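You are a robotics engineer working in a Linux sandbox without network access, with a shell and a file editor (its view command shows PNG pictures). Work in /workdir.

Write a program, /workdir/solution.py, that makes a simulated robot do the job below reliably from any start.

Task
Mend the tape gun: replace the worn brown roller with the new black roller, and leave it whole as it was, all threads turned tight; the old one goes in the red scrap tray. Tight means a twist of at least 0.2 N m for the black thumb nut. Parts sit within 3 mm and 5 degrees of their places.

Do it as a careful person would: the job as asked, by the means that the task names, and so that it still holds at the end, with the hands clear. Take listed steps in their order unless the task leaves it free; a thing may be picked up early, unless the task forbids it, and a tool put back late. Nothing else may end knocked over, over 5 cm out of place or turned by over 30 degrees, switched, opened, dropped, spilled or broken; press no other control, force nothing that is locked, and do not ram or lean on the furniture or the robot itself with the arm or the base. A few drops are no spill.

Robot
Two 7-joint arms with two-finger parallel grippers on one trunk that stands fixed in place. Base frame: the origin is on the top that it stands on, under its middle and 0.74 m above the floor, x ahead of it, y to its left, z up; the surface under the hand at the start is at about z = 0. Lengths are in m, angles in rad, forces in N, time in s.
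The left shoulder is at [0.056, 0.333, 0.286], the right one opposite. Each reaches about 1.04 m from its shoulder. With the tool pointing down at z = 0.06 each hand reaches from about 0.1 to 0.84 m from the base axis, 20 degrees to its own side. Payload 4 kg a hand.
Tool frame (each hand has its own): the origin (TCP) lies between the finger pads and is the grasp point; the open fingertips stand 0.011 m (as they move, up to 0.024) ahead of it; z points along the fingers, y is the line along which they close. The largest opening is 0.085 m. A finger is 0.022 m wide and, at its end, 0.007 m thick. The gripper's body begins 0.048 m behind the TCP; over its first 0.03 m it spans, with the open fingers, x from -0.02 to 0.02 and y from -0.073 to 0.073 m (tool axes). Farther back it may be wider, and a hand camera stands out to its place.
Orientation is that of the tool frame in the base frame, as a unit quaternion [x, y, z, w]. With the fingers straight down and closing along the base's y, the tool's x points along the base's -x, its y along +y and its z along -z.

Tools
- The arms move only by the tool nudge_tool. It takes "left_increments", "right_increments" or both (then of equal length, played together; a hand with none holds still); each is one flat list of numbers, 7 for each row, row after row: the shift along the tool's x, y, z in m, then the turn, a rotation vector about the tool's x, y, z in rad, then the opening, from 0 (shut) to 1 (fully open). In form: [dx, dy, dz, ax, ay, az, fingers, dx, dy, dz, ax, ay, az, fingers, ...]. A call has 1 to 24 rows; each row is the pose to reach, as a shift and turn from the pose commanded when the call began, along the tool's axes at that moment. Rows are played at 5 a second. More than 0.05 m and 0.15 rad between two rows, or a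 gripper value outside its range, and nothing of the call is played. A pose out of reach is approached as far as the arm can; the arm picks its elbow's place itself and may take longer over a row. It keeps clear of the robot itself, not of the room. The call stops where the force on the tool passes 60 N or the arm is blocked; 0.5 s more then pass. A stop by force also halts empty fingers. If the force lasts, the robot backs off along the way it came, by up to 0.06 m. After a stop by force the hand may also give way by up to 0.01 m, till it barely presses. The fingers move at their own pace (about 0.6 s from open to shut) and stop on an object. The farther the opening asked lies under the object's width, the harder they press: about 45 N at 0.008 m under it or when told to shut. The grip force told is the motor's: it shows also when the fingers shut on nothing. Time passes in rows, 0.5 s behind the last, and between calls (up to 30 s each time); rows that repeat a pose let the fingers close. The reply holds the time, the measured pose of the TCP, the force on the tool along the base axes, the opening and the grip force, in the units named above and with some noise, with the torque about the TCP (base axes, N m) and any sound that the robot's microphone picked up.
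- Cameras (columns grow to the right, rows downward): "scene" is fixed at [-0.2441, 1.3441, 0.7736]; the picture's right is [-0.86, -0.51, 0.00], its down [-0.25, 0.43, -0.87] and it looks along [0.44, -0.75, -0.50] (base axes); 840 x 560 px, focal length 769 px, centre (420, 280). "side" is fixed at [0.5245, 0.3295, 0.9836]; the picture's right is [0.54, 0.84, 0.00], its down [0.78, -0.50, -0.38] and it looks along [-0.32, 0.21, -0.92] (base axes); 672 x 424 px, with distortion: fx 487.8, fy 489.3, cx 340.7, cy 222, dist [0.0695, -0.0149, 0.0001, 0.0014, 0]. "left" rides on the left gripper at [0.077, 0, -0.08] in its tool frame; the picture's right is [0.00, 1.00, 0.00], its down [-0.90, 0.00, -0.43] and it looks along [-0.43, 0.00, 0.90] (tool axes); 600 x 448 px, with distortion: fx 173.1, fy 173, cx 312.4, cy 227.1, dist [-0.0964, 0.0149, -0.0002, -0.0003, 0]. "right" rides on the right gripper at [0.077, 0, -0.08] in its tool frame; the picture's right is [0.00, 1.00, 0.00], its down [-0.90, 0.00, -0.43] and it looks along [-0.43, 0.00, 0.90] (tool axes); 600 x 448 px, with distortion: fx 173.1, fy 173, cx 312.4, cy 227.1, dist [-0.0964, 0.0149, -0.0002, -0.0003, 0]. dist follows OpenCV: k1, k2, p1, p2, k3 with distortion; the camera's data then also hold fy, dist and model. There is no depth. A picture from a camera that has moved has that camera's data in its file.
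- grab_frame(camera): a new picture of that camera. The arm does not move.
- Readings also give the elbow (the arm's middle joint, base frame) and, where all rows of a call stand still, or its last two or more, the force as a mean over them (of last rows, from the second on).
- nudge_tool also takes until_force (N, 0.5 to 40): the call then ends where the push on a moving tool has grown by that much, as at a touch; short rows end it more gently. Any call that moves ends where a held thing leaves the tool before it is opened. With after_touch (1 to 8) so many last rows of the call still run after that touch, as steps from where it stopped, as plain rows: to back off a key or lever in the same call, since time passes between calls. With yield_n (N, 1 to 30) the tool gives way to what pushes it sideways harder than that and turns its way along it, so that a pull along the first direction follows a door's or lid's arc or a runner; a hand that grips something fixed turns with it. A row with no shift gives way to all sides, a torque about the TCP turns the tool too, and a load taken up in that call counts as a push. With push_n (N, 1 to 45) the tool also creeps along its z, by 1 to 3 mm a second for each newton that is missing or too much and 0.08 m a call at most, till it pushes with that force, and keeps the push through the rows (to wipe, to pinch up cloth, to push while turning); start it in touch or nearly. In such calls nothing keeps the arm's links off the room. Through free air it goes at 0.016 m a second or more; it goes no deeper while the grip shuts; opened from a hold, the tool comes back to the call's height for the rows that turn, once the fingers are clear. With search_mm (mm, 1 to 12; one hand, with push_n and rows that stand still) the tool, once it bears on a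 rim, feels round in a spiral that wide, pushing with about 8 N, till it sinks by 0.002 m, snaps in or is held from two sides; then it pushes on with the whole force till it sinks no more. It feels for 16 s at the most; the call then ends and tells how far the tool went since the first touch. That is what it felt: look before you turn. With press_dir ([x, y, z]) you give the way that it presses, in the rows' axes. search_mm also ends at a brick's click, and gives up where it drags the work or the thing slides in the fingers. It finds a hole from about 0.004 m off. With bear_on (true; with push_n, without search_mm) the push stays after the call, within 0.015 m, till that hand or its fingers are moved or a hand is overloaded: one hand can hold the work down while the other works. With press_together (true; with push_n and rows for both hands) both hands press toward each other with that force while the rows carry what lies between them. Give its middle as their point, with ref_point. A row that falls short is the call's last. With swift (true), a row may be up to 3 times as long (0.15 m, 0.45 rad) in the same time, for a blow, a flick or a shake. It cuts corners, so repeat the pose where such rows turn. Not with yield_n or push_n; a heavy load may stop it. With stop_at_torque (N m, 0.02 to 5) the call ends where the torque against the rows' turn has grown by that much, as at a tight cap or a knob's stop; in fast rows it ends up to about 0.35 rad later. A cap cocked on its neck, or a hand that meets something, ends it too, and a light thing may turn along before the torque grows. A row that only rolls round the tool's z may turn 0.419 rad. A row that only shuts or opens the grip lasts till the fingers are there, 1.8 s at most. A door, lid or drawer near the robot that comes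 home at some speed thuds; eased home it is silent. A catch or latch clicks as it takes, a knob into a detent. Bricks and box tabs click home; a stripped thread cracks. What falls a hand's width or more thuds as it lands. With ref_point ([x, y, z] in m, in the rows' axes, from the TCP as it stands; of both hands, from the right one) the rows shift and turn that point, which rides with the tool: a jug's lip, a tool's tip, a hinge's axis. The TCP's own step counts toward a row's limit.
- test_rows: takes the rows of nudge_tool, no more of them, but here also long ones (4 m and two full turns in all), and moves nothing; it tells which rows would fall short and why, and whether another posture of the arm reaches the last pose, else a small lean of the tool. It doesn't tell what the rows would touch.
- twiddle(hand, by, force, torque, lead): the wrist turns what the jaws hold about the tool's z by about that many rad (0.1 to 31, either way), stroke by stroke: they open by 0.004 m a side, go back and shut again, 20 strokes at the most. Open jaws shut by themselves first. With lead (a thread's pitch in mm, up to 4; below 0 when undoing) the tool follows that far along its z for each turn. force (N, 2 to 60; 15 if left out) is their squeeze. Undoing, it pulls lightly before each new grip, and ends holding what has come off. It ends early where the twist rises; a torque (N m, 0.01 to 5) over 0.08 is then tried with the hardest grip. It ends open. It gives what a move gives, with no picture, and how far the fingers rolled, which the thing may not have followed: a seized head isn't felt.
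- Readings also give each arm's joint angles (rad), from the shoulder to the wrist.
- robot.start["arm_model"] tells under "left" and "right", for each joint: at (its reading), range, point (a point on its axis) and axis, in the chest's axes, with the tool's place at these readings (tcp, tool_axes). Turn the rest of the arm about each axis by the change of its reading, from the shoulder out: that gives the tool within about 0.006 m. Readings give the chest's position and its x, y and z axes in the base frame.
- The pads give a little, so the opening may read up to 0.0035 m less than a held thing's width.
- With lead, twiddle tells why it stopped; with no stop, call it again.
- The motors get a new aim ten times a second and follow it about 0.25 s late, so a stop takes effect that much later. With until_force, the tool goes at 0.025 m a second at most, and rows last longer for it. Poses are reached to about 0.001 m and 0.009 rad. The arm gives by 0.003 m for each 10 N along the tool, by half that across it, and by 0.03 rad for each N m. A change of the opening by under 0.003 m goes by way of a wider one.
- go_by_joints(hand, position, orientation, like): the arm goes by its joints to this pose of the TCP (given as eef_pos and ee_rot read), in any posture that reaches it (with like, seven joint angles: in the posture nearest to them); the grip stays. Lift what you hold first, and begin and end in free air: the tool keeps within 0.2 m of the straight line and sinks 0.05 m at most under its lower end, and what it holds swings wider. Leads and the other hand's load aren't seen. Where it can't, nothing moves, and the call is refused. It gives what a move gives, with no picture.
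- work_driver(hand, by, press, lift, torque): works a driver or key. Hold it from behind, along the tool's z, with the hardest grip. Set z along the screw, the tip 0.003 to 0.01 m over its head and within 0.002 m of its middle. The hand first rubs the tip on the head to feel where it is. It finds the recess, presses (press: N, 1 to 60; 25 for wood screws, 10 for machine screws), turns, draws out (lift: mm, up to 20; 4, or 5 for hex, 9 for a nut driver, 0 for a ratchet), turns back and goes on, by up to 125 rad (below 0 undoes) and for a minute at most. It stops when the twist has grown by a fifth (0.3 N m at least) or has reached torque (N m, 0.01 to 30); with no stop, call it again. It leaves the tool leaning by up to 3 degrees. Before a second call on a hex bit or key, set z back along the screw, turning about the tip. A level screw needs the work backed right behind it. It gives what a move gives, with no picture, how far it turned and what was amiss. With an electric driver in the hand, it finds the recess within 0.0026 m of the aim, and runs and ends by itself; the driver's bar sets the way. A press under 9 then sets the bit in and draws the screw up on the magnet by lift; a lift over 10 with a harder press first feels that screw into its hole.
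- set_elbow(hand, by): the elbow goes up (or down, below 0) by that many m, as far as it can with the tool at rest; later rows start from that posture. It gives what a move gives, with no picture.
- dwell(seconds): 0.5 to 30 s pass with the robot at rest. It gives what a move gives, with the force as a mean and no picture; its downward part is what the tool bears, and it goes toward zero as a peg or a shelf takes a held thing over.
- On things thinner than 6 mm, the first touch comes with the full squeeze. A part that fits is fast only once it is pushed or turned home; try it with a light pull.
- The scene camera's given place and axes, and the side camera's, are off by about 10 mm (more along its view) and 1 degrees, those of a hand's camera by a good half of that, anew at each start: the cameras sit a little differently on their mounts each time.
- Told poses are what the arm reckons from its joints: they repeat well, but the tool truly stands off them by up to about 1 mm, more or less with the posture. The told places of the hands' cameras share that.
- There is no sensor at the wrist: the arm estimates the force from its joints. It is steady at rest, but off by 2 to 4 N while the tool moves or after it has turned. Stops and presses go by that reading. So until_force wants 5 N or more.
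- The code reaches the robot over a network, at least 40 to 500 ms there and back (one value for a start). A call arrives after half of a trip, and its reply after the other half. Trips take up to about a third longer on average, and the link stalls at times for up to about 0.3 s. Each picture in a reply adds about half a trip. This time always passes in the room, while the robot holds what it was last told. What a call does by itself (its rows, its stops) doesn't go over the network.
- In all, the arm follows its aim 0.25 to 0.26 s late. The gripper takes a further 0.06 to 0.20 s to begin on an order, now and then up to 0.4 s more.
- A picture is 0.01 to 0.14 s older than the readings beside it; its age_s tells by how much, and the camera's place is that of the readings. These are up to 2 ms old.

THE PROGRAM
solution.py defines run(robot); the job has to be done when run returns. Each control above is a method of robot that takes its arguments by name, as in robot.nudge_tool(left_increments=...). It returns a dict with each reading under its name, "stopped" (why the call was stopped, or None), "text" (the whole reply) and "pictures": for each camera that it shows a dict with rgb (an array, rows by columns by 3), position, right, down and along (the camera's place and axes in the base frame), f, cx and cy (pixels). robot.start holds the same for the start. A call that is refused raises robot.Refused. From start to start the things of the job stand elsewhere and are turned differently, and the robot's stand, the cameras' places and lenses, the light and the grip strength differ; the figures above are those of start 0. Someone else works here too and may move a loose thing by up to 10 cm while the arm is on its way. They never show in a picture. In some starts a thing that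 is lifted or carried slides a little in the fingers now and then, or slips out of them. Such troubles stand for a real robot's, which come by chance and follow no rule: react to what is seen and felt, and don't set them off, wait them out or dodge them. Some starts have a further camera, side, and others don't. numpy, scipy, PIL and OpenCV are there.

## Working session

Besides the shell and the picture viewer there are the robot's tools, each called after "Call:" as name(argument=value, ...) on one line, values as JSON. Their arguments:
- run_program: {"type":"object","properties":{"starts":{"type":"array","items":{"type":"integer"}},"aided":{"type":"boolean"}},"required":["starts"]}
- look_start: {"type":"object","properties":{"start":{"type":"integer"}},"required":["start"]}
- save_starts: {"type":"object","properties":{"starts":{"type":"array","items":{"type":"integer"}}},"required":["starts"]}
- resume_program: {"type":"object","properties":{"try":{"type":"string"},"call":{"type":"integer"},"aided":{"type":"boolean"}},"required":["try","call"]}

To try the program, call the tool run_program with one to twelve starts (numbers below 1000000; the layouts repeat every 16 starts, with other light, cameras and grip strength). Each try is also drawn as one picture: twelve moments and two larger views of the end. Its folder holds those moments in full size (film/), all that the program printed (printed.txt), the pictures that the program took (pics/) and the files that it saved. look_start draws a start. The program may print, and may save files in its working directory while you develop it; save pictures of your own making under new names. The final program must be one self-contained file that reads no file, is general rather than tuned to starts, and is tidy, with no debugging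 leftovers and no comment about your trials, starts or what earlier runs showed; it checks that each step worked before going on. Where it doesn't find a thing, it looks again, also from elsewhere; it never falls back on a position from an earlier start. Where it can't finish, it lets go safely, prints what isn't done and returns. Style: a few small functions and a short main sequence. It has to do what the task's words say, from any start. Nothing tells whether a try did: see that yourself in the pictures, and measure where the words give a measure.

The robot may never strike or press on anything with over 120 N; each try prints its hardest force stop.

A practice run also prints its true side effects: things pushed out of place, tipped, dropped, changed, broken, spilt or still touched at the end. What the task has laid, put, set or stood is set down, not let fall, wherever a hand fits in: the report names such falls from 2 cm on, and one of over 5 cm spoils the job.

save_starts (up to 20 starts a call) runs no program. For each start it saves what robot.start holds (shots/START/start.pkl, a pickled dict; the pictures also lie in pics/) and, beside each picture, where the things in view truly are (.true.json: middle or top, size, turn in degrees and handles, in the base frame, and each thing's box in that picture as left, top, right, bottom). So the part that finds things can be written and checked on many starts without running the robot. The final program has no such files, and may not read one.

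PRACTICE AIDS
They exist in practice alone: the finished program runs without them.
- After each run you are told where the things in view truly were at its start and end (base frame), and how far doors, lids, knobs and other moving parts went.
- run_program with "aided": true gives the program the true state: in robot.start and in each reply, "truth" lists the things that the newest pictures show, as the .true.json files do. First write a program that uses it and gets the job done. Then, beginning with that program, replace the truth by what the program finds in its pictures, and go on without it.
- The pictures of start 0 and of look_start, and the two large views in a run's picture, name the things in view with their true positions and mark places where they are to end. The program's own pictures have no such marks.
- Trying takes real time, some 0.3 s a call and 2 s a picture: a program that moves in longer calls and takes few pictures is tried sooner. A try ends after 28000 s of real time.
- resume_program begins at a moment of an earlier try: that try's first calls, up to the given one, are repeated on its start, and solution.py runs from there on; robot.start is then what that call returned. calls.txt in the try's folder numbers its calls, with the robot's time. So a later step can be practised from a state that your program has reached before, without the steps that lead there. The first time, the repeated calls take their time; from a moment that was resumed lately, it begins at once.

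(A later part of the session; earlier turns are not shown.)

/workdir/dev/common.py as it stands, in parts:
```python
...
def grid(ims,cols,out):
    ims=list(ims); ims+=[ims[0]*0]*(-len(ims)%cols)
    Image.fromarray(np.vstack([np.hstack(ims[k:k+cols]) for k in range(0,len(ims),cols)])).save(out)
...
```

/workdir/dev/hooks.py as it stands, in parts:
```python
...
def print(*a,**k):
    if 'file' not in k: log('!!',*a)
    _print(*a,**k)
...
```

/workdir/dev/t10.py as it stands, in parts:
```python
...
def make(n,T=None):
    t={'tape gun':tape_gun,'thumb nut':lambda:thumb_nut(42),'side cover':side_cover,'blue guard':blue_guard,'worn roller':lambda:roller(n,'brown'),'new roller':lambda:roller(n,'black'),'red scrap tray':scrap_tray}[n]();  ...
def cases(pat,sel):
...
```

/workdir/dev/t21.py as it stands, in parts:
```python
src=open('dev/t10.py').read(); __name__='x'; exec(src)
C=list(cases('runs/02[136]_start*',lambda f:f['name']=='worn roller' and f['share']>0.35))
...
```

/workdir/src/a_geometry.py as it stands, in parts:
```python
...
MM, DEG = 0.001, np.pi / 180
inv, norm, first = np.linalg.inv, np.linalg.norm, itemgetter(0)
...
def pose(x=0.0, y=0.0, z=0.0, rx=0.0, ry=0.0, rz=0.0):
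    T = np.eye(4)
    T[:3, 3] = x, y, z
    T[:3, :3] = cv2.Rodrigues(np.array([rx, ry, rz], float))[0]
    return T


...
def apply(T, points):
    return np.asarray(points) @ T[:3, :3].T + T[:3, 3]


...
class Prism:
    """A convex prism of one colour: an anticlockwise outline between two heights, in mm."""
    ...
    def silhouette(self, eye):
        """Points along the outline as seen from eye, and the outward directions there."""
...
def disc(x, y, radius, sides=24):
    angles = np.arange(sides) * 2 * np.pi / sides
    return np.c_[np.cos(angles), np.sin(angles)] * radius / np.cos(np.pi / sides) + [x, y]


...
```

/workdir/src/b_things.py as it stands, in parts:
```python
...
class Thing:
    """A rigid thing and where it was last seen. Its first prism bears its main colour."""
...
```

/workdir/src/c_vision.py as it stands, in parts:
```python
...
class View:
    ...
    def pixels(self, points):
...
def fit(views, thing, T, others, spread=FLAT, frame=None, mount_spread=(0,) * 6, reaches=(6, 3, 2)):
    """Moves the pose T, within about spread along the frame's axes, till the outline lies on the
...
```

```bash
cd /workdir && for f in runs/02[4-7]_start*/log.txt; do grep -B6 -A1 "search_mm" $f | grep -v "MOVED\|CARRY\|TAKE" | sed -E "s/^/${f:5:11} /; s/\[[0-9]+ [0-9]+s\]//; s/ +/ /g; s/'the (right|left) tool went since the first touch: //; s/, 'stopped in row.*//" | cut -c1-170; done | grep -v "^.*--$" | awk 'length>20' | tail -150
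```

```text
027_start67 call {'push_n': 8, 'search_mm': 3} (232.3 293.2 84.8) F [0.6, 0.3, 2.2] T -0.08 w 0.0239 43.9 STOP [[0.009, -0.0041, -0.0121]'
027_start67 FEED True (232.4 291.8 60.3) 50.3d tilt 0.2 err (-0.6 -0.2 0.8) true 28d 1 tool (232.3 293.2 84.8) h 95 lean -3 w 0.0239 g 43.9
027_start68 p120 fit new roller xzb 0.54 (225.4 -92.2 99.3) -34.9d tilt 0.4 err (0.5 -0.2 0.3) true 52d 0 
027_start68 p120 fit new roller xzb 0.60 (223.0 -92.6 95.5) -34.9d tilt 1.1 err (-2.4 -0.7 -3.5) true 52d 0 
027_start68 p120 fit tape gun xyc 1.00 (250.7 -84.8 0.0) 9.8d tilt 0.0 err (-0.0 1.1 0.0) true 10d 0 
027_start68 p121 fit new roller xzb 0.85 (225.6 -91.4 65.2) -35.2d tilt 0.3 err (-2.5 -0.3 -3.8) true 51d 1 
027_start68 p121 fit tape gun xyc 1.00 (250.9 -84.5 0.0) 9.7d tilt 0.0 err (0.1 1.2 0.0) true 10d 0 
027_start68 call {'push_n': 8, 'search_mm': 3} (226.7 -94.4 54.3) F [-0.1, 1.0, 1.6] T -0.01 w 0.0273 42.6 STOP [[-0.0026, -0.0046, -0.0558]'
027_start68 FEED True (223.8 -95.4 0.2) -35.4d tilt 0.8 err (-2.4 -1.2 -3.8) true 51d 0 tool (226.7 -94.4 54.3) h 10 lean -0 w 0.0273 g 42.6
027_start68 p138 fit thumb nut xzb 0.96 (242.3 -45.2 126.0) -123.7d tilt 2.0 err (0.2 -1.0 2.5) true -146d 0 
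027_start68 p138 fit tape gun xyc 0.91 (250.0 -86.3 0.0) 11.4d tilt 0.0 err (-0.3 0.2 0.0) true 11d 0 
027_start68 p139 fit thumb nut xzb 0.96 (241.5 -45.2 76.8) -123.5d tilt 1.6 err (0.5 -1.0 2.3) true -146d 2 
027_start68 p139 fit tape gun xyc 0.91 (250.1 -86.7 0.0) 11.5d tilt 0.0 err (-0.1 -0.0 0.0) true 11d 0 
027_start68 call {'until_force': 5} (242.7 -46.7 97.3) F [-1.0, 0.5, 0.4] T -0.02 w 0.0242 35.8 STOP 
027_start68 call {'push_n': 8, 'search_mm': 3} (242.9 -48.4 90.8) F [-0.9, 2.4, -0.5] T 0.03 w 0.0242 36.0 STOP [[0.0002, -0.0015, -0.0062]'
027_start68 FEED True (242.5 -46.7 67.0) -122.9d tilt 0.1 err (0.5 -0.7 2.5) true -146d 0 tool (242.9 -48.4 90.8) h -78 lean -4 w 0.0242 g 36.0
027_start68 call {'until_force': 6} (242.9 -48.4 90.8) F [0.4, -0.4, 0.5] T 0.0 w 0.0242 36.0 STOP 
027_start68 call {'until_force': 8} (242.9 -48.5 90.8) F [0.1, -0.2, 0.3] T -0.03 w 0.0242 36.1 STOP 
027_start68 call {'push_n': 8, 'search_mm': 3} (245.7 -49.1 90.6) F [-1.0, 0.9, 7.6] T 0.19 w 0.0242 35.7 [[0.0028, -0.0005, -0.0004]']
027_start68 call {'until_force': 10} (245.6 -49.6 90.7) F [1.7, 1.3, 0.2] T -0.03 w 0.0242 35.6 STOP 
027_start68 call {'push_n': 8, 'search_mm': 3} (248.6 -49.9 90.3) F [-1.4, 2.5, 7.9] T 0.0 w 0.0242 35.2 [[0.0031, -0.0003, -0.0003]']
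027_start68 SLIDE_HOME True (248.1 -48.1 66.5) -122.9d tilt 0.3 err (0.2 -1.1 2.0) true -146d 0 tool (248.6 -49.9 90.3) h -78 lean -4 w 0.0242 g 35.7
027_start68 p165 fit thumb nut xzb 1.00 (253.5 -131.0 123.8) 49.6d tilt 1.2 err (-0.5 -0.1 -0.7) true 27d 2 
027_start68 p165 fit tape gun xyc 0.97 (250.6 -87.2 0.0) 4.8d tilt 0.0 err (-0.1 1.4 0.0) true 5d 0 
027_start68 p166 fit thumb nut xzb 1.00 (254.8 -129.2 76.4) 49.6d tilt 0.3 err (0.8 -0.2 -1.1) true 27d 2 
027_start68 p166 fit tape gun xyc 0.98 (250.8 -87.1 0.0) 4.7d tilt 0.0 err (0.1 1.5 0.0) true 5d 0 
027_start68 call {'until_force': 5} (254.2 -128.8 95.8) F [-0.3, -1.2, -0.5] T 0.08 w 0.0242 42.0 STOP 
027_start68 call {'push_n': 8, 'search_mm': 3} (255.1 -131.8 89.6) F [1.9, 1.4, 7.2] T 0.12 w 0.0242 41.3 [[0.0007, -0.0032, -0.0005]']
027_start68 FEED True (255.3 -131.8 63.5) 49.0d tilt 0.7 err (0.2 0.2 -1.0) true 26d 0 tool (255.1 -131.8 89.6) h 94 lean -1 w 0.0242 g 41.3
027_start69 p134 fit blue guard xzb 0.47 (224.3 279.7 79.9) 7.3d tilt 4.2 err (-0.7 0.6 0.2) true 7d 6 
027_start69 p134 fit blue guard xzb 0.56 (221.3 279.4 76.3) 7.3d tilt 6.1 err (-2.8 0.4 -3.0) true 7d 6 
027_start69 p134 fit tape gun xyc 0.99 (228.7 280.2 0.0) 7.7d tilt 0.0 err (-0.8 -1.2 0.0) true 7d 0 
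027_start69 p135 fit blue guard xzb 0.61 (229.4 280.8 78.2) 7.9d tilt 0.2 err (-2.4 1.0 -2.6) true 8d 4 
027_start69 p135 fit tape gun xyc 0.99 (228.5 280.5 0.0) 7.5d tilt 0.0 err (-1.0 -1.0 0.0) true 7d 0 
027_start69 call {'push_n': 8, 'search_mm': 3} (210.7 278.5 133.0) F [1.1, 0.6, 1.3] T 0.15 w 0.04 38.8 STOP [[-0.0013, 0.0014, -0.0058]'
027_start69 FEED True (228.4 281.7 63.9) 9.9d tilt 1.6 err (-3.8 1.0 -3.1) true 10d 5 tool (210.7 278.5 133.0) h 10 lean 6 w 0.04 g 38.8
027_start69 p136 fit blue guard xzb 0.60 (229.0 281.8 63.2) 9.9d tilt 1.8 err (-3.5 1.1 -4.0) true 10d 5 
027_start69 p136 fit tape gun xyc 1.00 (228.8 280.4 0.0) 7.6d tilt 0.0 err (-0.8 -1.0 0.0) true 8d 0 
027_start69 call {'until_force': 6} (210.5 278.7 132.8) F [-0.8, -0.4, 0.5] T -0.07 w 0.04 38.0 STOP 
027_start69 p137 fit blue guard xzb 0.60 (228.7 281.8 62.8) 9.7d tilt 1.9 err (-2.7 1.2 -4.4) true 10d 6 
027_start69 p137 fit tape gun xyc 1.00 (228.8 280.4 0.0) 7.6d tilt 0.0 err (-0.8 -1.1 0.0) true 8d 0 
027_start69 call {'until_force': 8} (210.4 278.9 132.2) F [-0.3, -0.7, 0.3] T -0.05 w 0.04 38.9 STOP 
027_start69 call {'push_n': 8, 'search_mm': 3} (208.2 276.3 69.2) F [0.5, -1.3, 6.1] T -0.04 w 0.04 38.4 [[-0.0022, -0.0029, -0.0628]']
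027_start69 p138 fit blue guard xzb 0.75 (223.0 285.0 0.9) 7.9d tilt 4.3 err (-3.6 1.7 -1.9) true 8d 1 
027_start69 p176 fit tape gun xyc 0.98 (226.3 280.7 0.0) 5.2d tilt 0.0 err (-0.2 -0.2 0.0) true 5d 0 
027_start69 call {'until_force': 5} (230.2 238.3 95.7) F [-0.5, -1.1, -0.9] T 0.2 w 0.0239 39.9 STOP 
027_start69 call {'push_n': 8, 'search_mm': 3} (234.4 239.1 90.0) F [-3.2, -0.1, 6.2] T 0.03 w 0.0239 39.7 [[0.0042, 0.0007, -0.0004]']
027_start69 FEED True (234.2 240.2 64.2) 50.9d tilt 0.3 err (-0.7 -0.8 -0.3) true 29d 0 tool (234.4 239.1 90.0) h 96 lean -0 w 0.0239 g 39.7
027_start71 p150 fit thumb nut xzb 1.00 (195.5 217.2 124.2) 51.2d tilt 0.2 err (-0.5 -0.9 -0.3) true 29d 1 
027_start71 p150 fit tape gun xyc 0.99 (200.3 175.7 0.0) 6.7d tilt 0.0 err (-0.6 -0.6 0.0) true 7d 0 
027_start71 p151 fit thumb nut xzb 0.89 (195.2 217.5 76.1) 51.6d tilt 0.5 err (-0.7 -1.6 -0.4) true 29d 1 
027_start71 p151 fit tape gun xyc 0.99 (200.4 175.8 0.0) 6.5d tilt 0.0 err (-0.6 -0.8 0.0) true 7d 0 
027_start71 call {'until_force': 5} (194.8 219.0 96.2) F [0.0, -0.5, 0.1] T 0.01 w 0.024 31.6 STOP 
027_start71 call {'push_n': 8, 'search_mm': 3} (197.3 215.3 90.9) F [2.5, 2.5, 8.3] T 0.07 w 0.024 31.8 [[0.0018, -0.0032, -0.0003]']
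027_start71 FEED True (197.6 214.7 64.9) 51.6d tilt 0.8 err (-0.5 -1.4 0.4) true 29d 0 tool (197.3 215.3 90.9) h 97 lean 0 w 0.024 g 31.8
027_start71 p177 fit thumb nut xzb 1.00 (210.6 124.8 122.1) 47.6d tilt 0.2 err (-1.3 -1.2 -0.4) true 25d 2 
027_start71 p177 fit tape gun xyc 0.99 (206.9 167.9 0.0) 2.6d tilt 0.0 err (-0.7 -0.6 0.0) true 3d 0 
027_start71 p178 fit thumb nut xzb 0.92 (208.3 125.7 76.9) 47.4d tilt 0.5 err (-0.6 -1.2 -0.6) true 25d 2 
027_start71 p178 fit tape gun xyc 0.98 (207.2 168.0 0.0) 2.6d tilt 0.0 err (-0.5 -0.6 0.0) true 3d 0 
027_start71 call {'until_force': 5} (209.1 125.5 96.6) F [-0.2, 0.0, 0.2] T -0.06 w 0.024 33.4 STOP 
027_start71 call {'push_n': 8, 'search_mm': 3} (210.5 122.8 91.4) F [4.8, 1.4, 8.6] T -0.17 w 0.024 33.0 [[0.0014, -0.003, -0.0003]']
027_start71 FEED True (210.5 122.8 64.3) 46.9d tilt 0.5 err (-0.5 -1.3 -0.2) true 24d 0 tool (210.5 122.8 91.4) h 92 lean 1 w 0.024 g 33.0
027_start73 p127 fit blue guard xzb 0.73 (158.6 99.6 63.2) 6.0d tilt 3.1 err (1.3 0.5 0.2) true 6d 2 
027_start73 p127 fit tape gun xyc 1.00 (161.7 99.0 0.0) 5.8d tilt 0.0 err (1.4 -0.3 0.0) true 6d 0 
027_start73 call {'until_force': 6} (144.6 96.8 121.7) F [-0.9, 0.8, 0.3] T 0.03 w 0.04 40.3 STOP 
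027_start73 p128 fit blue guard xzb 0.79 (159.1 100.4 54.9) 6.0d tilt 2.9 err (1.7 0.3 -0.1) true 6d 2 
027_start73 p128 fit tape gun xyc 1.00 (161.8 99.2 0.0) 5.8d tilt 0.0 err (1.6 -0.0 0.0) true 6d 0 
027_start73 call {'until_force': 8} (145.5 96.9 121.7) F [0.3, 0.8, 1.3] T -0.01 w 0.04 40.0 STOP 
027_start73 call {'push_n': 8, 'search_mm': 3} (145.0 93.5 70.2) F [1.0, -1.3, -0.5] T 0.02 w 0.04 40.4 STOP [[0.0001, -0.0032, -0.0513]'
027_start73 p129 fit blue guard xzb 0.92 (160.5 97.3 4.0) 6.6d tilt 1.7 err (1.5 -0.0 -0.3) true 7d 1 
027_start73 p133 fit side cover xzb 0.72 (159.3 96.9 116.3) 7.0d tilt 1.0 err (0.3 -0.3 -1.8) true 7d 1 
027_start73 p133 fit tape gun xyc 0.98 (160.9 97.4 0.0) 6.4d tilt 0.0 err (0.9 -0.2 0.0) true 7d 0 
027_start73 p134 fit side cover xzb 0.72 (161.7 96.8 76.4) 6.5d tilt 0.6 err (0.8 -0.3 -2.6) true 6d 1 
027_start73 p134 fit tape gun xyc 0.97 (161.8 97.7 0.0) 6.3d tilt 0.0 err (1.7 -0.1 0.0) true 7d 0 
027_start73 call {'until_force': 5} (162.1 97.9 103.0) F [0.2, 0.7, 1.3] T -0.1 w 0.008 44.5 STOP 
027_start73 call {'push_n': 8, 'search_mm': 3} (161.4 97.0 86.1) F [0.1, 1.8, 1.8] T -0.15 w 0.008 44.8 STOP [[-0.0009, -0.0013, -0.0166]'
027_start73 FEED True (161.4 96.4 52.8) 6.5d tilt 0.9 err (0.5 0.3 -2.2) true 7d 0 tool (161.4 97.0 86.1) h 96 lean 1 w 0.008 g 44.8
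027_start73 p140 fit tape gun xyc 0.99 (162.1 96.6 0.0) 6.5d tilt 0.0 err (2.1 0.1 0.0) true 7d 0 
027_start73 call {'until_force': 5} (157.1 139.0 97.9) F [0.1, -0.3, 0.8] T -0.03 w 0.024 38.0 STOP 
027_start73 call {'push_n': 8, 'search_mm': 3} (160.9 135.1 94.1) F [3.7, 1.6, 7.6] T -0.08 w 0.024 37.5 [[0.0038, -0.0044, -0.0036]']
027_start73 FEED False (161.1 133.9 68.7) 52.2d tilt 0.3 err (0.1 0.9 1.2) true 30d 2 tool (160.9 135.1 94.1) h 97 lean -2 w 0.024 g 37.5
027_start73 p148 fit thumb nut xzb 0.57 (156.9 139.2 123.5) 51.6d tilt 0.9 err (-0.1 1.1 1.0) true 29d 0 
027_start73 p148 fit tape gun xyc 0.97 (157.7 105.5 0.0) 5.5d tilt 0.0 err (1.3 -0.2 0.0) true 6d 0 
027_start73 p149 fit thumb nut xzb 0.46 (154.1 147.8 77.6) 50.4d tilt 1.3 err (0.2 0.7 1.1) true 28d 1 
027_start73 p149 fit thumb nut xzb 0.54 (154.1 148.7 78.2) 50.4d tilt 3.5 err (0.1 1.3 1.7) true 28d 1 
027_start73 p149 fit tape gun xyc 0.96 (158.3 105.3 0.0) 5.4d tilt 0.0 err (1.9 -0.4 0.0) true 6d 0 
027_start73 call {'until_force': 5} (154.5 148.3 97.8) F [0.9, -0.1, 0.6] T -0.04 w 0.024 36.0 STOP 
027_start73 call {'push_n': 8, 'search_mm': 3} (149.8 147.3 91.6) F [0.0, 0.3, -0.8] T 0.07 w 0.024 36.2 STOP [[-0.0047, -0.0008, -0.006]'
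027_start73 FEED True (150.0 146.9 66.2) 50.3d tilt 0.5 err (-0.1 0.9 1.7) true 28d 0 tool (149.8 147.3 91.6) h 95 lean -1 w 0.024 g 36.2
027_start74 p140 fit side cover xzb 0.72 (242.5 516.8 115.9) 7.8d tilt 1.7 err (-0.4 -0.5 -3.1) true 8d 0 
027_start74 p140 fit tape gun xyc 0.97 (243.3 517.1 0.0) 7.5d tilt 0.0 err (0.7 0.6 0.0) true 8d 0 
027_start74 p141 fit side cover xzb 0.71 (243.4 517.4 76.1) 7.3d tilt 0.0 err (-0.5 -0.0 -2.9) true 7d 2 
027_start74 p141 fit tape gun xyc 0.97 (243.6 517.4 0.0) 7.5d tilt 0.0 err (1.0 0.8 0.0) true 8d 0 
027_start74 call {'until_force': 5} (243.7 516.1 103.5) F [-0.5, -0.1, -0.3] T -0.13 w 0.0081 47.8 STOP 
027_start74 call {'push_n': 8, 'search_mm': 3} (242.3 518.4 85.7) F [-3.7, -2.3, 9.1] T -0.14 w 0.0081 48.0 [[-0.001, 0.0021, -0.0013]']
027_start74 FEED True (242.1 520.1 51.4) 5.8d tilt 0.4 err (0.2 -0.1 -3.6) true 6d 0 tool (242.3 518.4 85.7) h 96 lean 2 w 0.0081 g 48.0
027_start74 p146 fit thumb nut xzb 0.71 (238.7 561.6 124.5) 51.0d tilt 1.1 err (-0.3 0.4 1.0) true 28d 2 
027_start74 p146 fit tape gun xyc 0.99 (242.8 519.2 0.0) 6.0d tilt 0.0 err (0.6 0.1 0.0) true 6d 0 
027_start74 p147 fit thumb nut xzb 0.56 (238.5 561.3 75.9) 50.9d tilt 1.2 err (-0.5 1.2 0.4) true 28d 2 
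027_start74 p147 fit tape gun xyc 0.99 (243.4 520.0 0.0) 5.7d tilt 0.0 err (1.1 0.6 0.0) true 6d 0 
027_start74 call {'until_force': 5} (238.7 563.1 98.2) F [0.4, 0.0, 0.5] T 0.02 w 0.024 40.4 STOP 
027_start74 call {'push_n': 8, 'search_mm': 3} (235.2 561.3 91.8) F [-0.4, -1.0, 1.5] T 0.07 w 0.024 39.6 STOP [[-0.0033, -0.0016, -0.006]'
027_start74 FEED True (235.2 560.3 65.2) 50.3d tilt 0.3 err (0.2 0.3 0.7) true 28d 0 tool (235.2 561.3 91.8) h 95 lean -2 w 0.024 g 39.6
027_start74 p173 fit tape gun xyc 0.99 (237.7 519.3 0.0) 1.1d tilt 0.0 err (0.4 0.3 0.0) true 1d 0 
027_start74 p174 fit thumb nut xzb 0.89 (238.3 477.8 75.6) 46.1d tilt 1.1 err (0.4 0.7 0.1) true 24d 1 
027_start74 p174 fit tape gun xyc 0.98 (238.1 519.7 0.0) 1.0d tilt 0.0 err (0.7 0.5 0.0) true 1d 0 
027_start74 call {'until_force': 5} (238.7 479.9 97.0) F [0.3, -0.5, 0.4] T 0.07 w 0.024 40.8 STOP 
027_start74 call {'push_n': 8, 'search_mm': 3} (241.9 480.2 91.3) F [-0.8, 2.5, 6.7] T 0.08 w 0.024 40.7 [[0.0031, 0.0007, -0.0003]']
027_start74 FEED True (241.9 478.6 65.2) 46.1d tilt 0.2 err (-0.1 0.6 0.7) true 24d 0 tool (241.9 480.2 91.3) h 91 lean -2 w 0.024 g 40.7
027_start75 p121 fit tape gun xyc 1.00 (228.8 139.8 0.0) -1.9d tilt 0.0 err (-0.1 -0.1 0.0) true -1d 0 
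027_start75 call {'until_force': 6} (200.7 130.6 53.3) F [-0.6, 2.3, 1.7] T 0.04 w 0.0275 47.2 STOP 
027_start75 p122 fit new roller xzb 1.00 (203.2 138.1 6.7) -16.7d tilt 0.4 err (0.1 0.2 1.7) true -157d 1 
027_start75 p122 fit tape gun xyc 0.82 (229.0 139.4 0.0) -1.8d tilt 0.0 err (0.2 -0.5 0.0) true -1d 0 
027_start75 call {'until_force': 8} (200.8 130.7 53.1) F [-0.7, -0.7, 0.2] T 0.05 w 0.0275 47.0 STOP 
027_start75 call {'push_n': 8, 'search_mm': 3} (202.7 133.0 52.4) F [-2.2, 2.6, 11.3] T -0.06 w 0.0275 47.6 [[0.002, 0.0022, -0.0006]']
027_start75 p123 fit new roller xzb 1.00 (205.0 141.1 5.5) -16.4d tilt 0.5 err (0.0 -0.1 1.5) true -157d 0 
027_start75 p139 fit thumb nut xzb 0.96 (235.5 179.3 123.4) -6.0d tilt 0.7 err (-0.5 -0.7 0.9) true -29d 0 
027_start75 p139 fit tape gun xyc 0.92 (230.5 138.7 0.0) -6.3d tilt 0.0 err (0.1 -0.3 0.0) true -6d 0 
027_start75 p140 fit thumb nut xzb 1.00 (235.4 179.6 78.2) -6.3d tilt 0.8 err (0.4 -1.3 0.7) true -29d 0 
027_start75 p140 fit tape gun xyc 0.92 (230.4 138.1 0.0) -6.2d tilt 0.0 err (0.1 -0.9 0.0) true -6d 0 
027_start75 call {'push_n': 8, 'search_mm': 3} (235.2 176.4 89.4) F [3.0, -0.2, 5.5] T 0.04 w 0.0241 39.2 [[0.0004, -0.0031, -0.0005]']
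027_start75 FEED True (235.4 176.9 65.2) -6.4d tilt 0.4 err (-0.6 -1.1 0.7) true -29d 0 tool (235.2 176.4 89.4) h -96 lean -1 w 0.0241 g 39.2
027_start75 p170 fit thumb nut xzb 1.00 (214.0 99.1 123.8) -10.6d tilt 0.3 err (0.0 0.1 -0.7) true 41d 1 
027_start75 p170 fit tape gun xyc 0.86 (222.2 140.4 0.0) -10.7d tilt 0.0 err (1.0 -0.6 0.0) true -11d 0 
027_start75 p171 fit thumb nut xzb 1.00 (214.4 98.4 76.2) -10.6d tilt 0.1 err (0.4 -0.5 -0.3) true 41d 1 
027_start75 p171 fit tape gun xyc 0.78 (222.4 140.0 0.0) -10.4d tilt 0.0 err (1.3 -0.8 0.0) true -11d 0 
027_start75 call {'until_force': 5} (215.2 97.8 96.7) F [2.5, -0.4, 0.2] T -0.01 w 0.0255 48.1 STOP 
027_start75 call {'push_n': 8, 'search_mm': 3} (212.3 100.8 91.0) F [2.5, 1.4, -1.5] T 0.04 w 0.0255 48.1 STOP [[-0.0029, 0.0031, -0.0059]'
027_start75 FEED True (212.5 100.9 64.7) -10.6d tilt 0.3 err (-0.6 -0.0 0.2) true 41d 0 tool (212.3 100.8 91.0) h -101 lean -0 w 0.0255 g 48.1
027_start77 p127 fit blue guard xzb 0.65 (239.0 111.9 65.9) -2.8d tilt 0.2 err (0.1 0.2 -0.9) true -2d 0 
027_start77 p127 fit tape gun xyc 1.00 (238.9 112.6 0.0) -2.8d tilt 0.0 err (0.6 -0.1 0.0) true -3d 0 
027_start77 call {'until_force': 6} (222.4 109.9 120.0) F [-0.6, 0.5, 0.8] T 0.01 w 0.04 42.1 STOP 
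027_start77 p128 fit blue guard xzb 0.69 (238.5 111.3 54.5) -2.8d tilt 0.1 err (-0.3 0.5 -0.3) true -2d 0 
027_start77 p128 fit tape gun xyc 1.00 (239.0 112.6 0.0) -2.7d tilt 0.0 err (0.7 -0.1 0.0) true -3d 0 
027_start77 call {'until_force': 8} (222.3 110.1 120.0) F [-1.2, -0.2, -0.4] T 0.07 w 0.04 41.7 STOP 
027_start77 call {'push_n': 8, 'search_mm': 3} (221.5 110.8 68.7) F [0.6, 0.2, 2.4] T 0.06 w 0.04 41.6 STOP [[-0.0009, 0.0011, -0.0509]'
027_start77 p129 fit blue guard xzb 0.64 (238.0 112.2 3.3) -2.9d tilt 0.6 err (-0.0 0.5 -0.6) true -2d 0 
027_start78 p173 fit thumb nut xzb 1.00 (168.5 84.3 123.9) 57.8d tilt 0.7 err (0.5 -0.8 0.4) true 35d 2 
027_start78 p173 fit tape gun xyc 0.98 (158.4 126.4 0.0) 12.7d tilt 0.0 err (0.5 -1.6 0.0) true 13d 0 
027_start78 p174 fit thumb nut xzb 1.00 (168.5 85.7 77.1) 57.6d tilt 0.4 err (0.6 -1.4 0.6) true 35d 2 
027_start78 p174 fit tape gun xyc 0.98 (158.4 126.7 0.0) 12.7d tilt 0.0 err (0.6 -1.4 0.0) true 13d 0 
027_start78 call {'push_n': 8, 'search_mm': 3} (170.5 88.1 90.2) F [-4.1, 0.8, 8.9] T -0.12 w 0.0239 38.7 [[0.0034, 0.0006, -0.0002]']
027_start78 FEED True (170.7 87.3 64.8) 57.5d tilt 0.3 err (0.7 -0.8 0.3) true 35d 0 tool (170.5 88.1 90.2) h 103 lean -1 w 0.0239 g 38.7
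027_start79 p137 fit thumb nut xzb 0.79 (238.8 247.9 124.3) 63.0d tilt 0.6 err (-0.2 0.8 0.8) true 40d 0 
027_start79 p137 fit tape gun xyc 1.00 (251.8 207.3 0.0) 17.8d tilt 0.0 err (1.1 0.7 0.0) true 18d 0 
027_start79 p138 fit thumb nut xzb 0.96 (239.0 246.6 76.3) 62.7d tilt 0.4 err (0.0 0.5 0.8) true 40d 1 
027_start79 p138 fit tape gun xyc 0.99 (252.0 207.4 0.0) 17.6d tilt 0.0 err (1.3 0.7 0.0) true 18d 0 
027_start79 call {'until_force': 5} (239.4 248.6 97.5) F [-0.4, -0.3, 1.7] T 0.05 w 0.0239 36.9 STOP 
027_start79 call {'push_n': 8, 'search_mm': 3} (235.7 249.3 91.5) F [1.2, 0.8, 0.7] T 0.14 w 0.0239 36.5 STOP [[-0.0037, 0.0003, -0.006]'
027_start79 FEED True (235.8 248.2 65.7) 62.8d tilt 0.7 err (-0.1 0.3 1.2) true 40d 0 tool (235.7 249.3 91.5) h 108 lean -1 w 0.0239 g 36.5
```

```bash
cd /workdir && cat dev/common.py dev/show.py | head -70; cat > dev/t22.py <<'E'
__name__='x'; exec(open('dev/t10.py').read())
ims=[]
def nutfeed(f):
    if f['name']!='tape gun' or f['calib'] or not 0.022<f['width']<0.027: return False
    return 0.099<f['tool'][2,3]<0.108 and f['spread'][2]==0
for f,v in cases('runs/027_start*',nutfeed):
    y=42 if apply(inv(f['T']),f['tool'][:3,3])[1]>0 else -42
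    c=v.pixels(apply(f['T'],np.array([0,y,68])*MM)); x0,y0=(c-25).astype(int)
    im=cv2.resize(v.lens['rgb'][y0:y0+50,x0:x0+50],(250,250),interpolation=cv2.INTER_CUBIC)
    P=Prism(disc(0,y,3),59,71); pts,_=P.silhouette(apply(inv(f['T']),v.eye))
    for u in v.pixels(apply(f['T'],pts)): cv2.circle(im,tuple(((u-[x0,y0]+0.5)*5).astype(int)),1,(0,255,0),-1)
    cv2.putText(im,f"{f['run'][-2:]}:{f['pic']}",(3,14),0,0.5,(255,255,0)); ims.append(im)
grid(ims,6,'v/a.png'); print(len(ims))
E
python dev/t22.py
```

```text
import sys,glob,pickle,json,time; sys.path.insert(0,'dev')
from util import load, Image
for _f in sorted(glob.glob('src/*.py')): exec(compile(open(_f).read(),_f,'exec'))
GP=np.load('dev/gunposes.npy')
def truths(i):
    d={}
    for f in glob.glob(f'shots/{i}/pics/*.true.json'):
        j=json.load(open(f)); j=j if isinstance(j,list) else j.get('things',j)
        for t in j:
            if 'centre' in t: d[t['name']]=t
    return d
PAL={'bench':(230,210,170),'brown':(120,80,30),'tan':(200,160,0),'orange':(255,110,0),'red':(220,0,60),'green':(0,170,0),'blue':(0,0,255),'black':(0,0,0)}
def labelmap(v):
    im=np.full(BENCH.shape,255,np.uint8); im[v.map['any']]=(170,190,200)
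    for k,c in PAL.items(): im[v.map[k]]=c
    return im
def draw(v,items,sc=3,crop=(170,90,470,330)):
    im=cv2.resize(v.lens['rgb'],None,fx=sc,fy=sc,interpolation=cv2.INTER_CUBIC)
    for thing,T,others in items:
        p,a,e=match_edges(v,thing,T,others,2)
        for u in v.pixels(apply(T,p)): cv2.circle(im,tuple(np.clip((u+0.5)*sc,-9,9999).astype(int)),1,(0,255,0),-1)
        for u in e[~np.isnan(e[:,0])]: cv2.circle(im,tuple(np.clip((u+0.5)*sc,-9,9999).astype(int)),0,(255,255,255),-1)
    return im[crop[1]*sc:crop[3]*sc,crop[0]*sc:crop[2]*sc]
def grid(ims,cols,out):
    ims=list(ims); ims+=[ims[0]*0]*(-len(ims)%cols)
    Image.fromarray(np.vstack([np.hstack(ims[k:k+cols]) for k in range(0,len(ims),cols)])).save(out)
CAM = np.eye(4); CAM[:3] = np.transpose([[0,1,0],[-0.9020,0,-0.4317],[-0.4317,0,0.9020],[0.0774,0,-0.0797]])
def handview(p,w=0.085,mount=None):
    v=View(load(p) if isinstance(p,str) else p,np.eye(4) if mount is None else mount); v.blinds=[gripper(v.told@inv(CAM),w)]; return v
# usage: show.py cols run:pic ...   overlays of all fits made on that picture
exec(open('dev/common.py').read())
MK={'tape gun':tape_gun,'thumb nut':lambda:thumb_nut(0),'side cover':side_cover,'blue guard':blue_guard,'worn roller':lambda:roller('worn roller','brown'),'new roller':lambda:roller('new roller','black'),'red scrap tray':scrap_tray}
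def mk(n,T=None): t=MK[n](); t.pose=T; return t
def pics(d): return sorted((f for f in glob.glob(d+'/pics/*.png') if '/000_' not in f),key=lambda f:int(f.split('/')[-1].split('_')[0]))
def viewof(d,f):
    return View(load(pics(d)[f['pic']-1]),f['mount'].copy(),[gripper(f['tool'],f['width'])])
if __name__=='__main__':
    ims=[]; import os; full=os.environ.get('FULL')
    for a in sys.argv[2:]:
        r,ps=a.split(':'); n,s=r.split('_'); d=f'runs/{int(n):03d}_start{s}'; F=pickle.load(open(d+'/fits.pkl','rb'))
        for p in ps.split(','):
            fs=[f for f in F if f['pic']==int(p)]
            v=viewof(d,fs[-1]) if fs else View(load(pics(d)[int(p)-1]))
            it=[(mk(f['name']),f['T'],[mk(*o) for o in f['others']]) for f in {f['name']:f for f in sorted(fs,key=lambda f:f['share'])}.values()]
            im=cv2.resize(draw(v,it,1,(0,0,999,999)),(600,448)) if full else draw(v,it,3,(210,150,410,310)).copy()
            cv2.putText(im,f'{r}:{p}',(3,14),0,0.5,(255,255,0)); ims.append(im)
    grid(ims,int(sys.argv[1]),'v/a.png')
24
```

View /workdir/v/a.png

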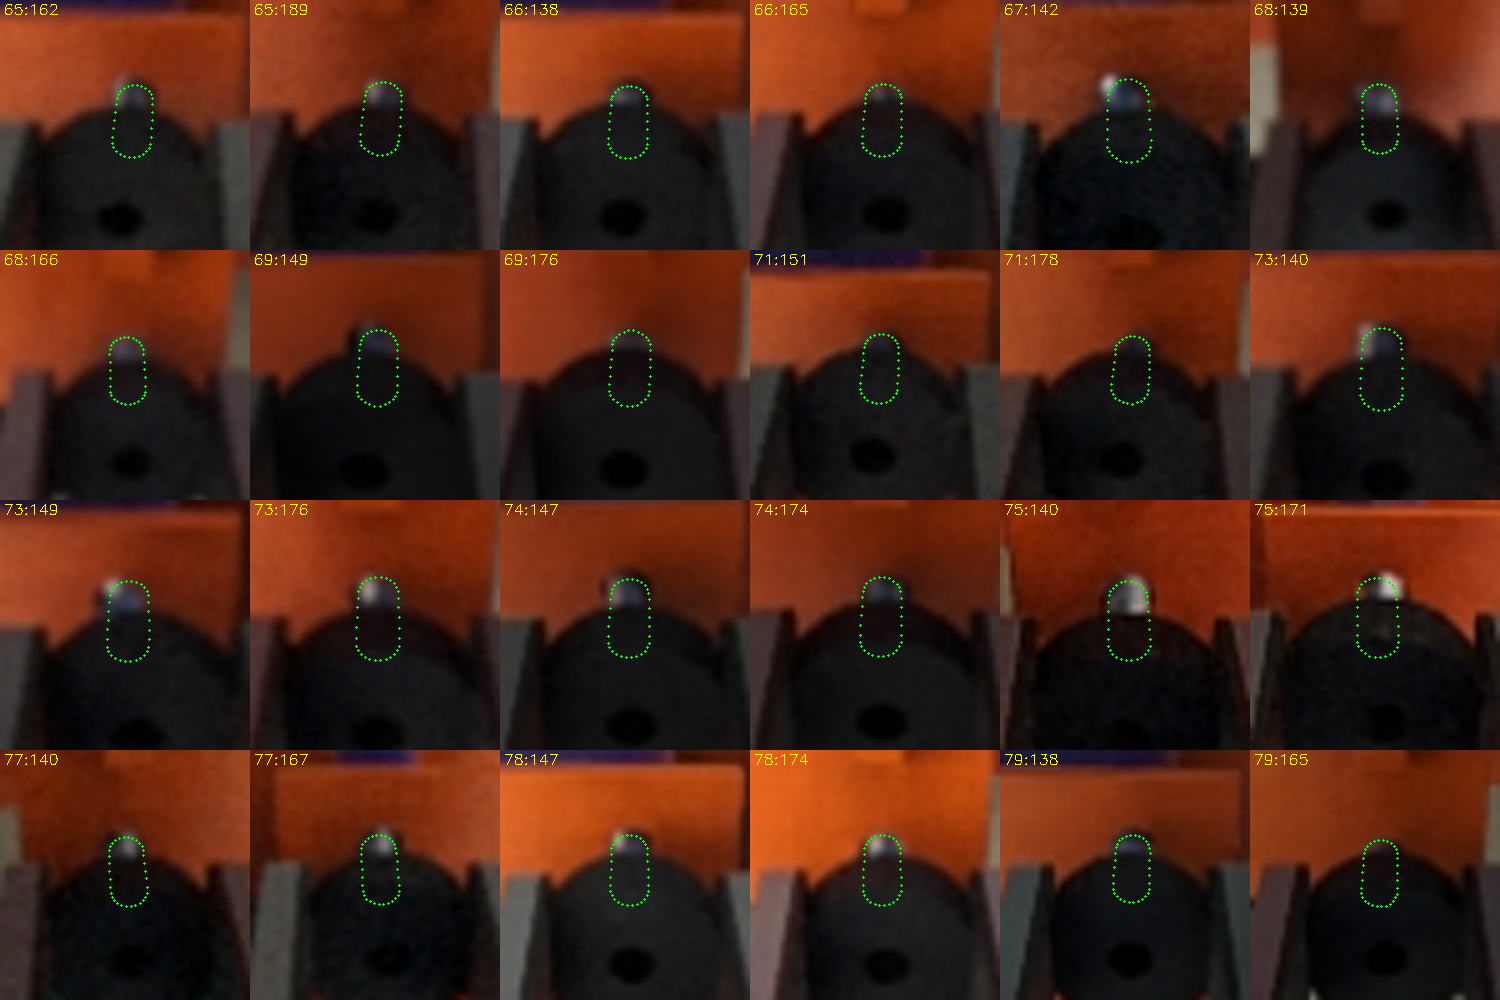

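```bash
cd /workdir && cat > dev/t22.py <<'E'
__name__='x'; exec(open('dev/t10.py').read())
ims=[]
def nutfeed(f):
    if f['name']!='tape gun' or f['calib'] or not 0.022<f['width']<0.027: return False
    return 0.14<f['tool'][2,3]<0.16 and f['spread'][2]==0
stud = Thing('stud', [Prism(disc(0,0,3,12), 0, 12, 'hole')])
for f,v in cases('runs/027_start*',nutfeed):
    y=42 if apply(inv(f['T']),f['tool'][:3,3])[1]>0 else -42
    T0=f['T']@pose(0,y*MM,59*MM)
    s,T=fit([v],stud,T0,[make(*o) for o in f['others'] if 'nut' in o[0]],(1.5*MM,1.5*MM,0,0,0,0),reaches=(3,2))
    e=(apply(f['T'],f['o'])-f['true'])@f['tool'][:3,:3]
    print(f['run'],f['pic'],f'{s:.2f}','stud-gun (tool axes)',np.round(((T-T0)[:3,3]@f['tool'][:3,:3])[:2]/MM,1),'true-gun',np.round(-e[:2]/MM,1))
    c=v.pixels(apply(f['T'],np.array([0,y,68])*MM)); x0,y0=(c-12).astype(int)
    im=cv2.resize(v.lens['rgb'][y0:y0+25,x0:x0+25],(250,250),interpolation=cv2.INTER_CUBIC)
    for U,col in ((T0,(0,255,0)),(T,(255,255,0))):
      pts,_=stud.shape[0].silhouette(apply(inv(U),v.eye))
      for u in v.pixels(apply(U,pts)): cv2.circle(im,tuple(((u-[x0,y0]+0.5)*10).astype(int)),1,col,-1)
    cv2.putText(im,f"{f['run'][-2:]}:{f['pic']}",(3,14),0,0.5,(255,255,0)); ims.append(im)
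grid(ims,6,'v/a.png'); print(len(ims))
E
python dev/t22.py
```

```text
027_start65 161 1.00 stud-gun (tool axes) [ 1.3 -0.3] true-gun [ 0.  -1.5]
027_start65 188 0.95 stud-gun (tool axes) [0.6 0.4] true-gun [-0.7 -1. ]
027_start66 137 1.00 stud-gun (tool axes) [ 1.3 -0.1] true-gun [ 0.2 -0.4]
027_start66 164 1.00 stud-gun (tool axes) [0.4 0.2] true-gun [-0.6 -0.7]
027_start67 141 1.00 stud-gun (tool axes) [ 1.  -0.1] true-gun [ 0.3 -0.8]
027_start68 138 1.00 stud-gun (tool axes) [ 0.5 -0.3] true-gun [ 0.3 -0.2]
027_start68 165 1.00 stud-gun (tool axes) [0.2 0.2] true-gun [-1.4 -0. ]
027_start69 148 1.00 stud-gun (tool axes) [ 1.1 -0.4] true-gun [1.3 0.5]
027_start69 175 1.00 stud-gun (tool axes) [ 0.7 -0.1] true-gun [0.4 0.5]
027_start71 150 1.00 stud-gun (tool axes) [0.9 0.1] true-gun [0.6 0.6]
027_start71 177 0.95 stud-gun (tool axes) [0.2 0.5] true-gun [0.6 0.7]
027_start73 139 1.00 stud-gun (tool axes) [ 0.8 -0.1] true-gun [ 0.2 -1.8]
027_start73 148 1.00 stud-gun (tool axes) [ 0.7 -0.7] true-gun [ 0.3 -1.3]
027_start73 175 1.00 stud-gun (tool axes) [ 0.4 -0. ] true-gun [ 0.1 -0.8]
027_start74 146 1.00 stud-gun (tool axes) [ 1.5 -0.2] true-gun [-0.1 -0.6]
027_start74 173 1.00 stud-gun (tool axes) [0.7 0.4] true-gun [-0.3 -0.4]
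027_start75 139 1.00 stud-gun (tool axes) [ 1.2 -0.1] true-gun [-0.3  0.1]
027_start75 170 1.00 stud-gun (tool axes) [1.4 0.1] true-gun [-0.4  1. ]
027_start77 139 1.00 stud-gun (tool axes) [ 1.1 -0.4] true-gun [-0.8  0.6]
027_start77 166 1.00 stud-gun (tool axes) [ 1.5 -0.3] true-gun [-0.4  0.3]
027_start78 146 1.00 stud-gun (tool axes) [1.  0.1] true-gun [1.2 0.1]
027_start78 173 1.00 stud-gun (tool axes) [0.5 0.4] true-gun [ 1.6 -0.2]
027_start79 137 1.00 stud-gun (tool axes) [1.1 0.2] true-gun [-0.3 -1.3]
027_start79 164 1.00 stud-gun (tool axes) [0.2 0.5] true-gun [-0.5 -0.6]
24
```

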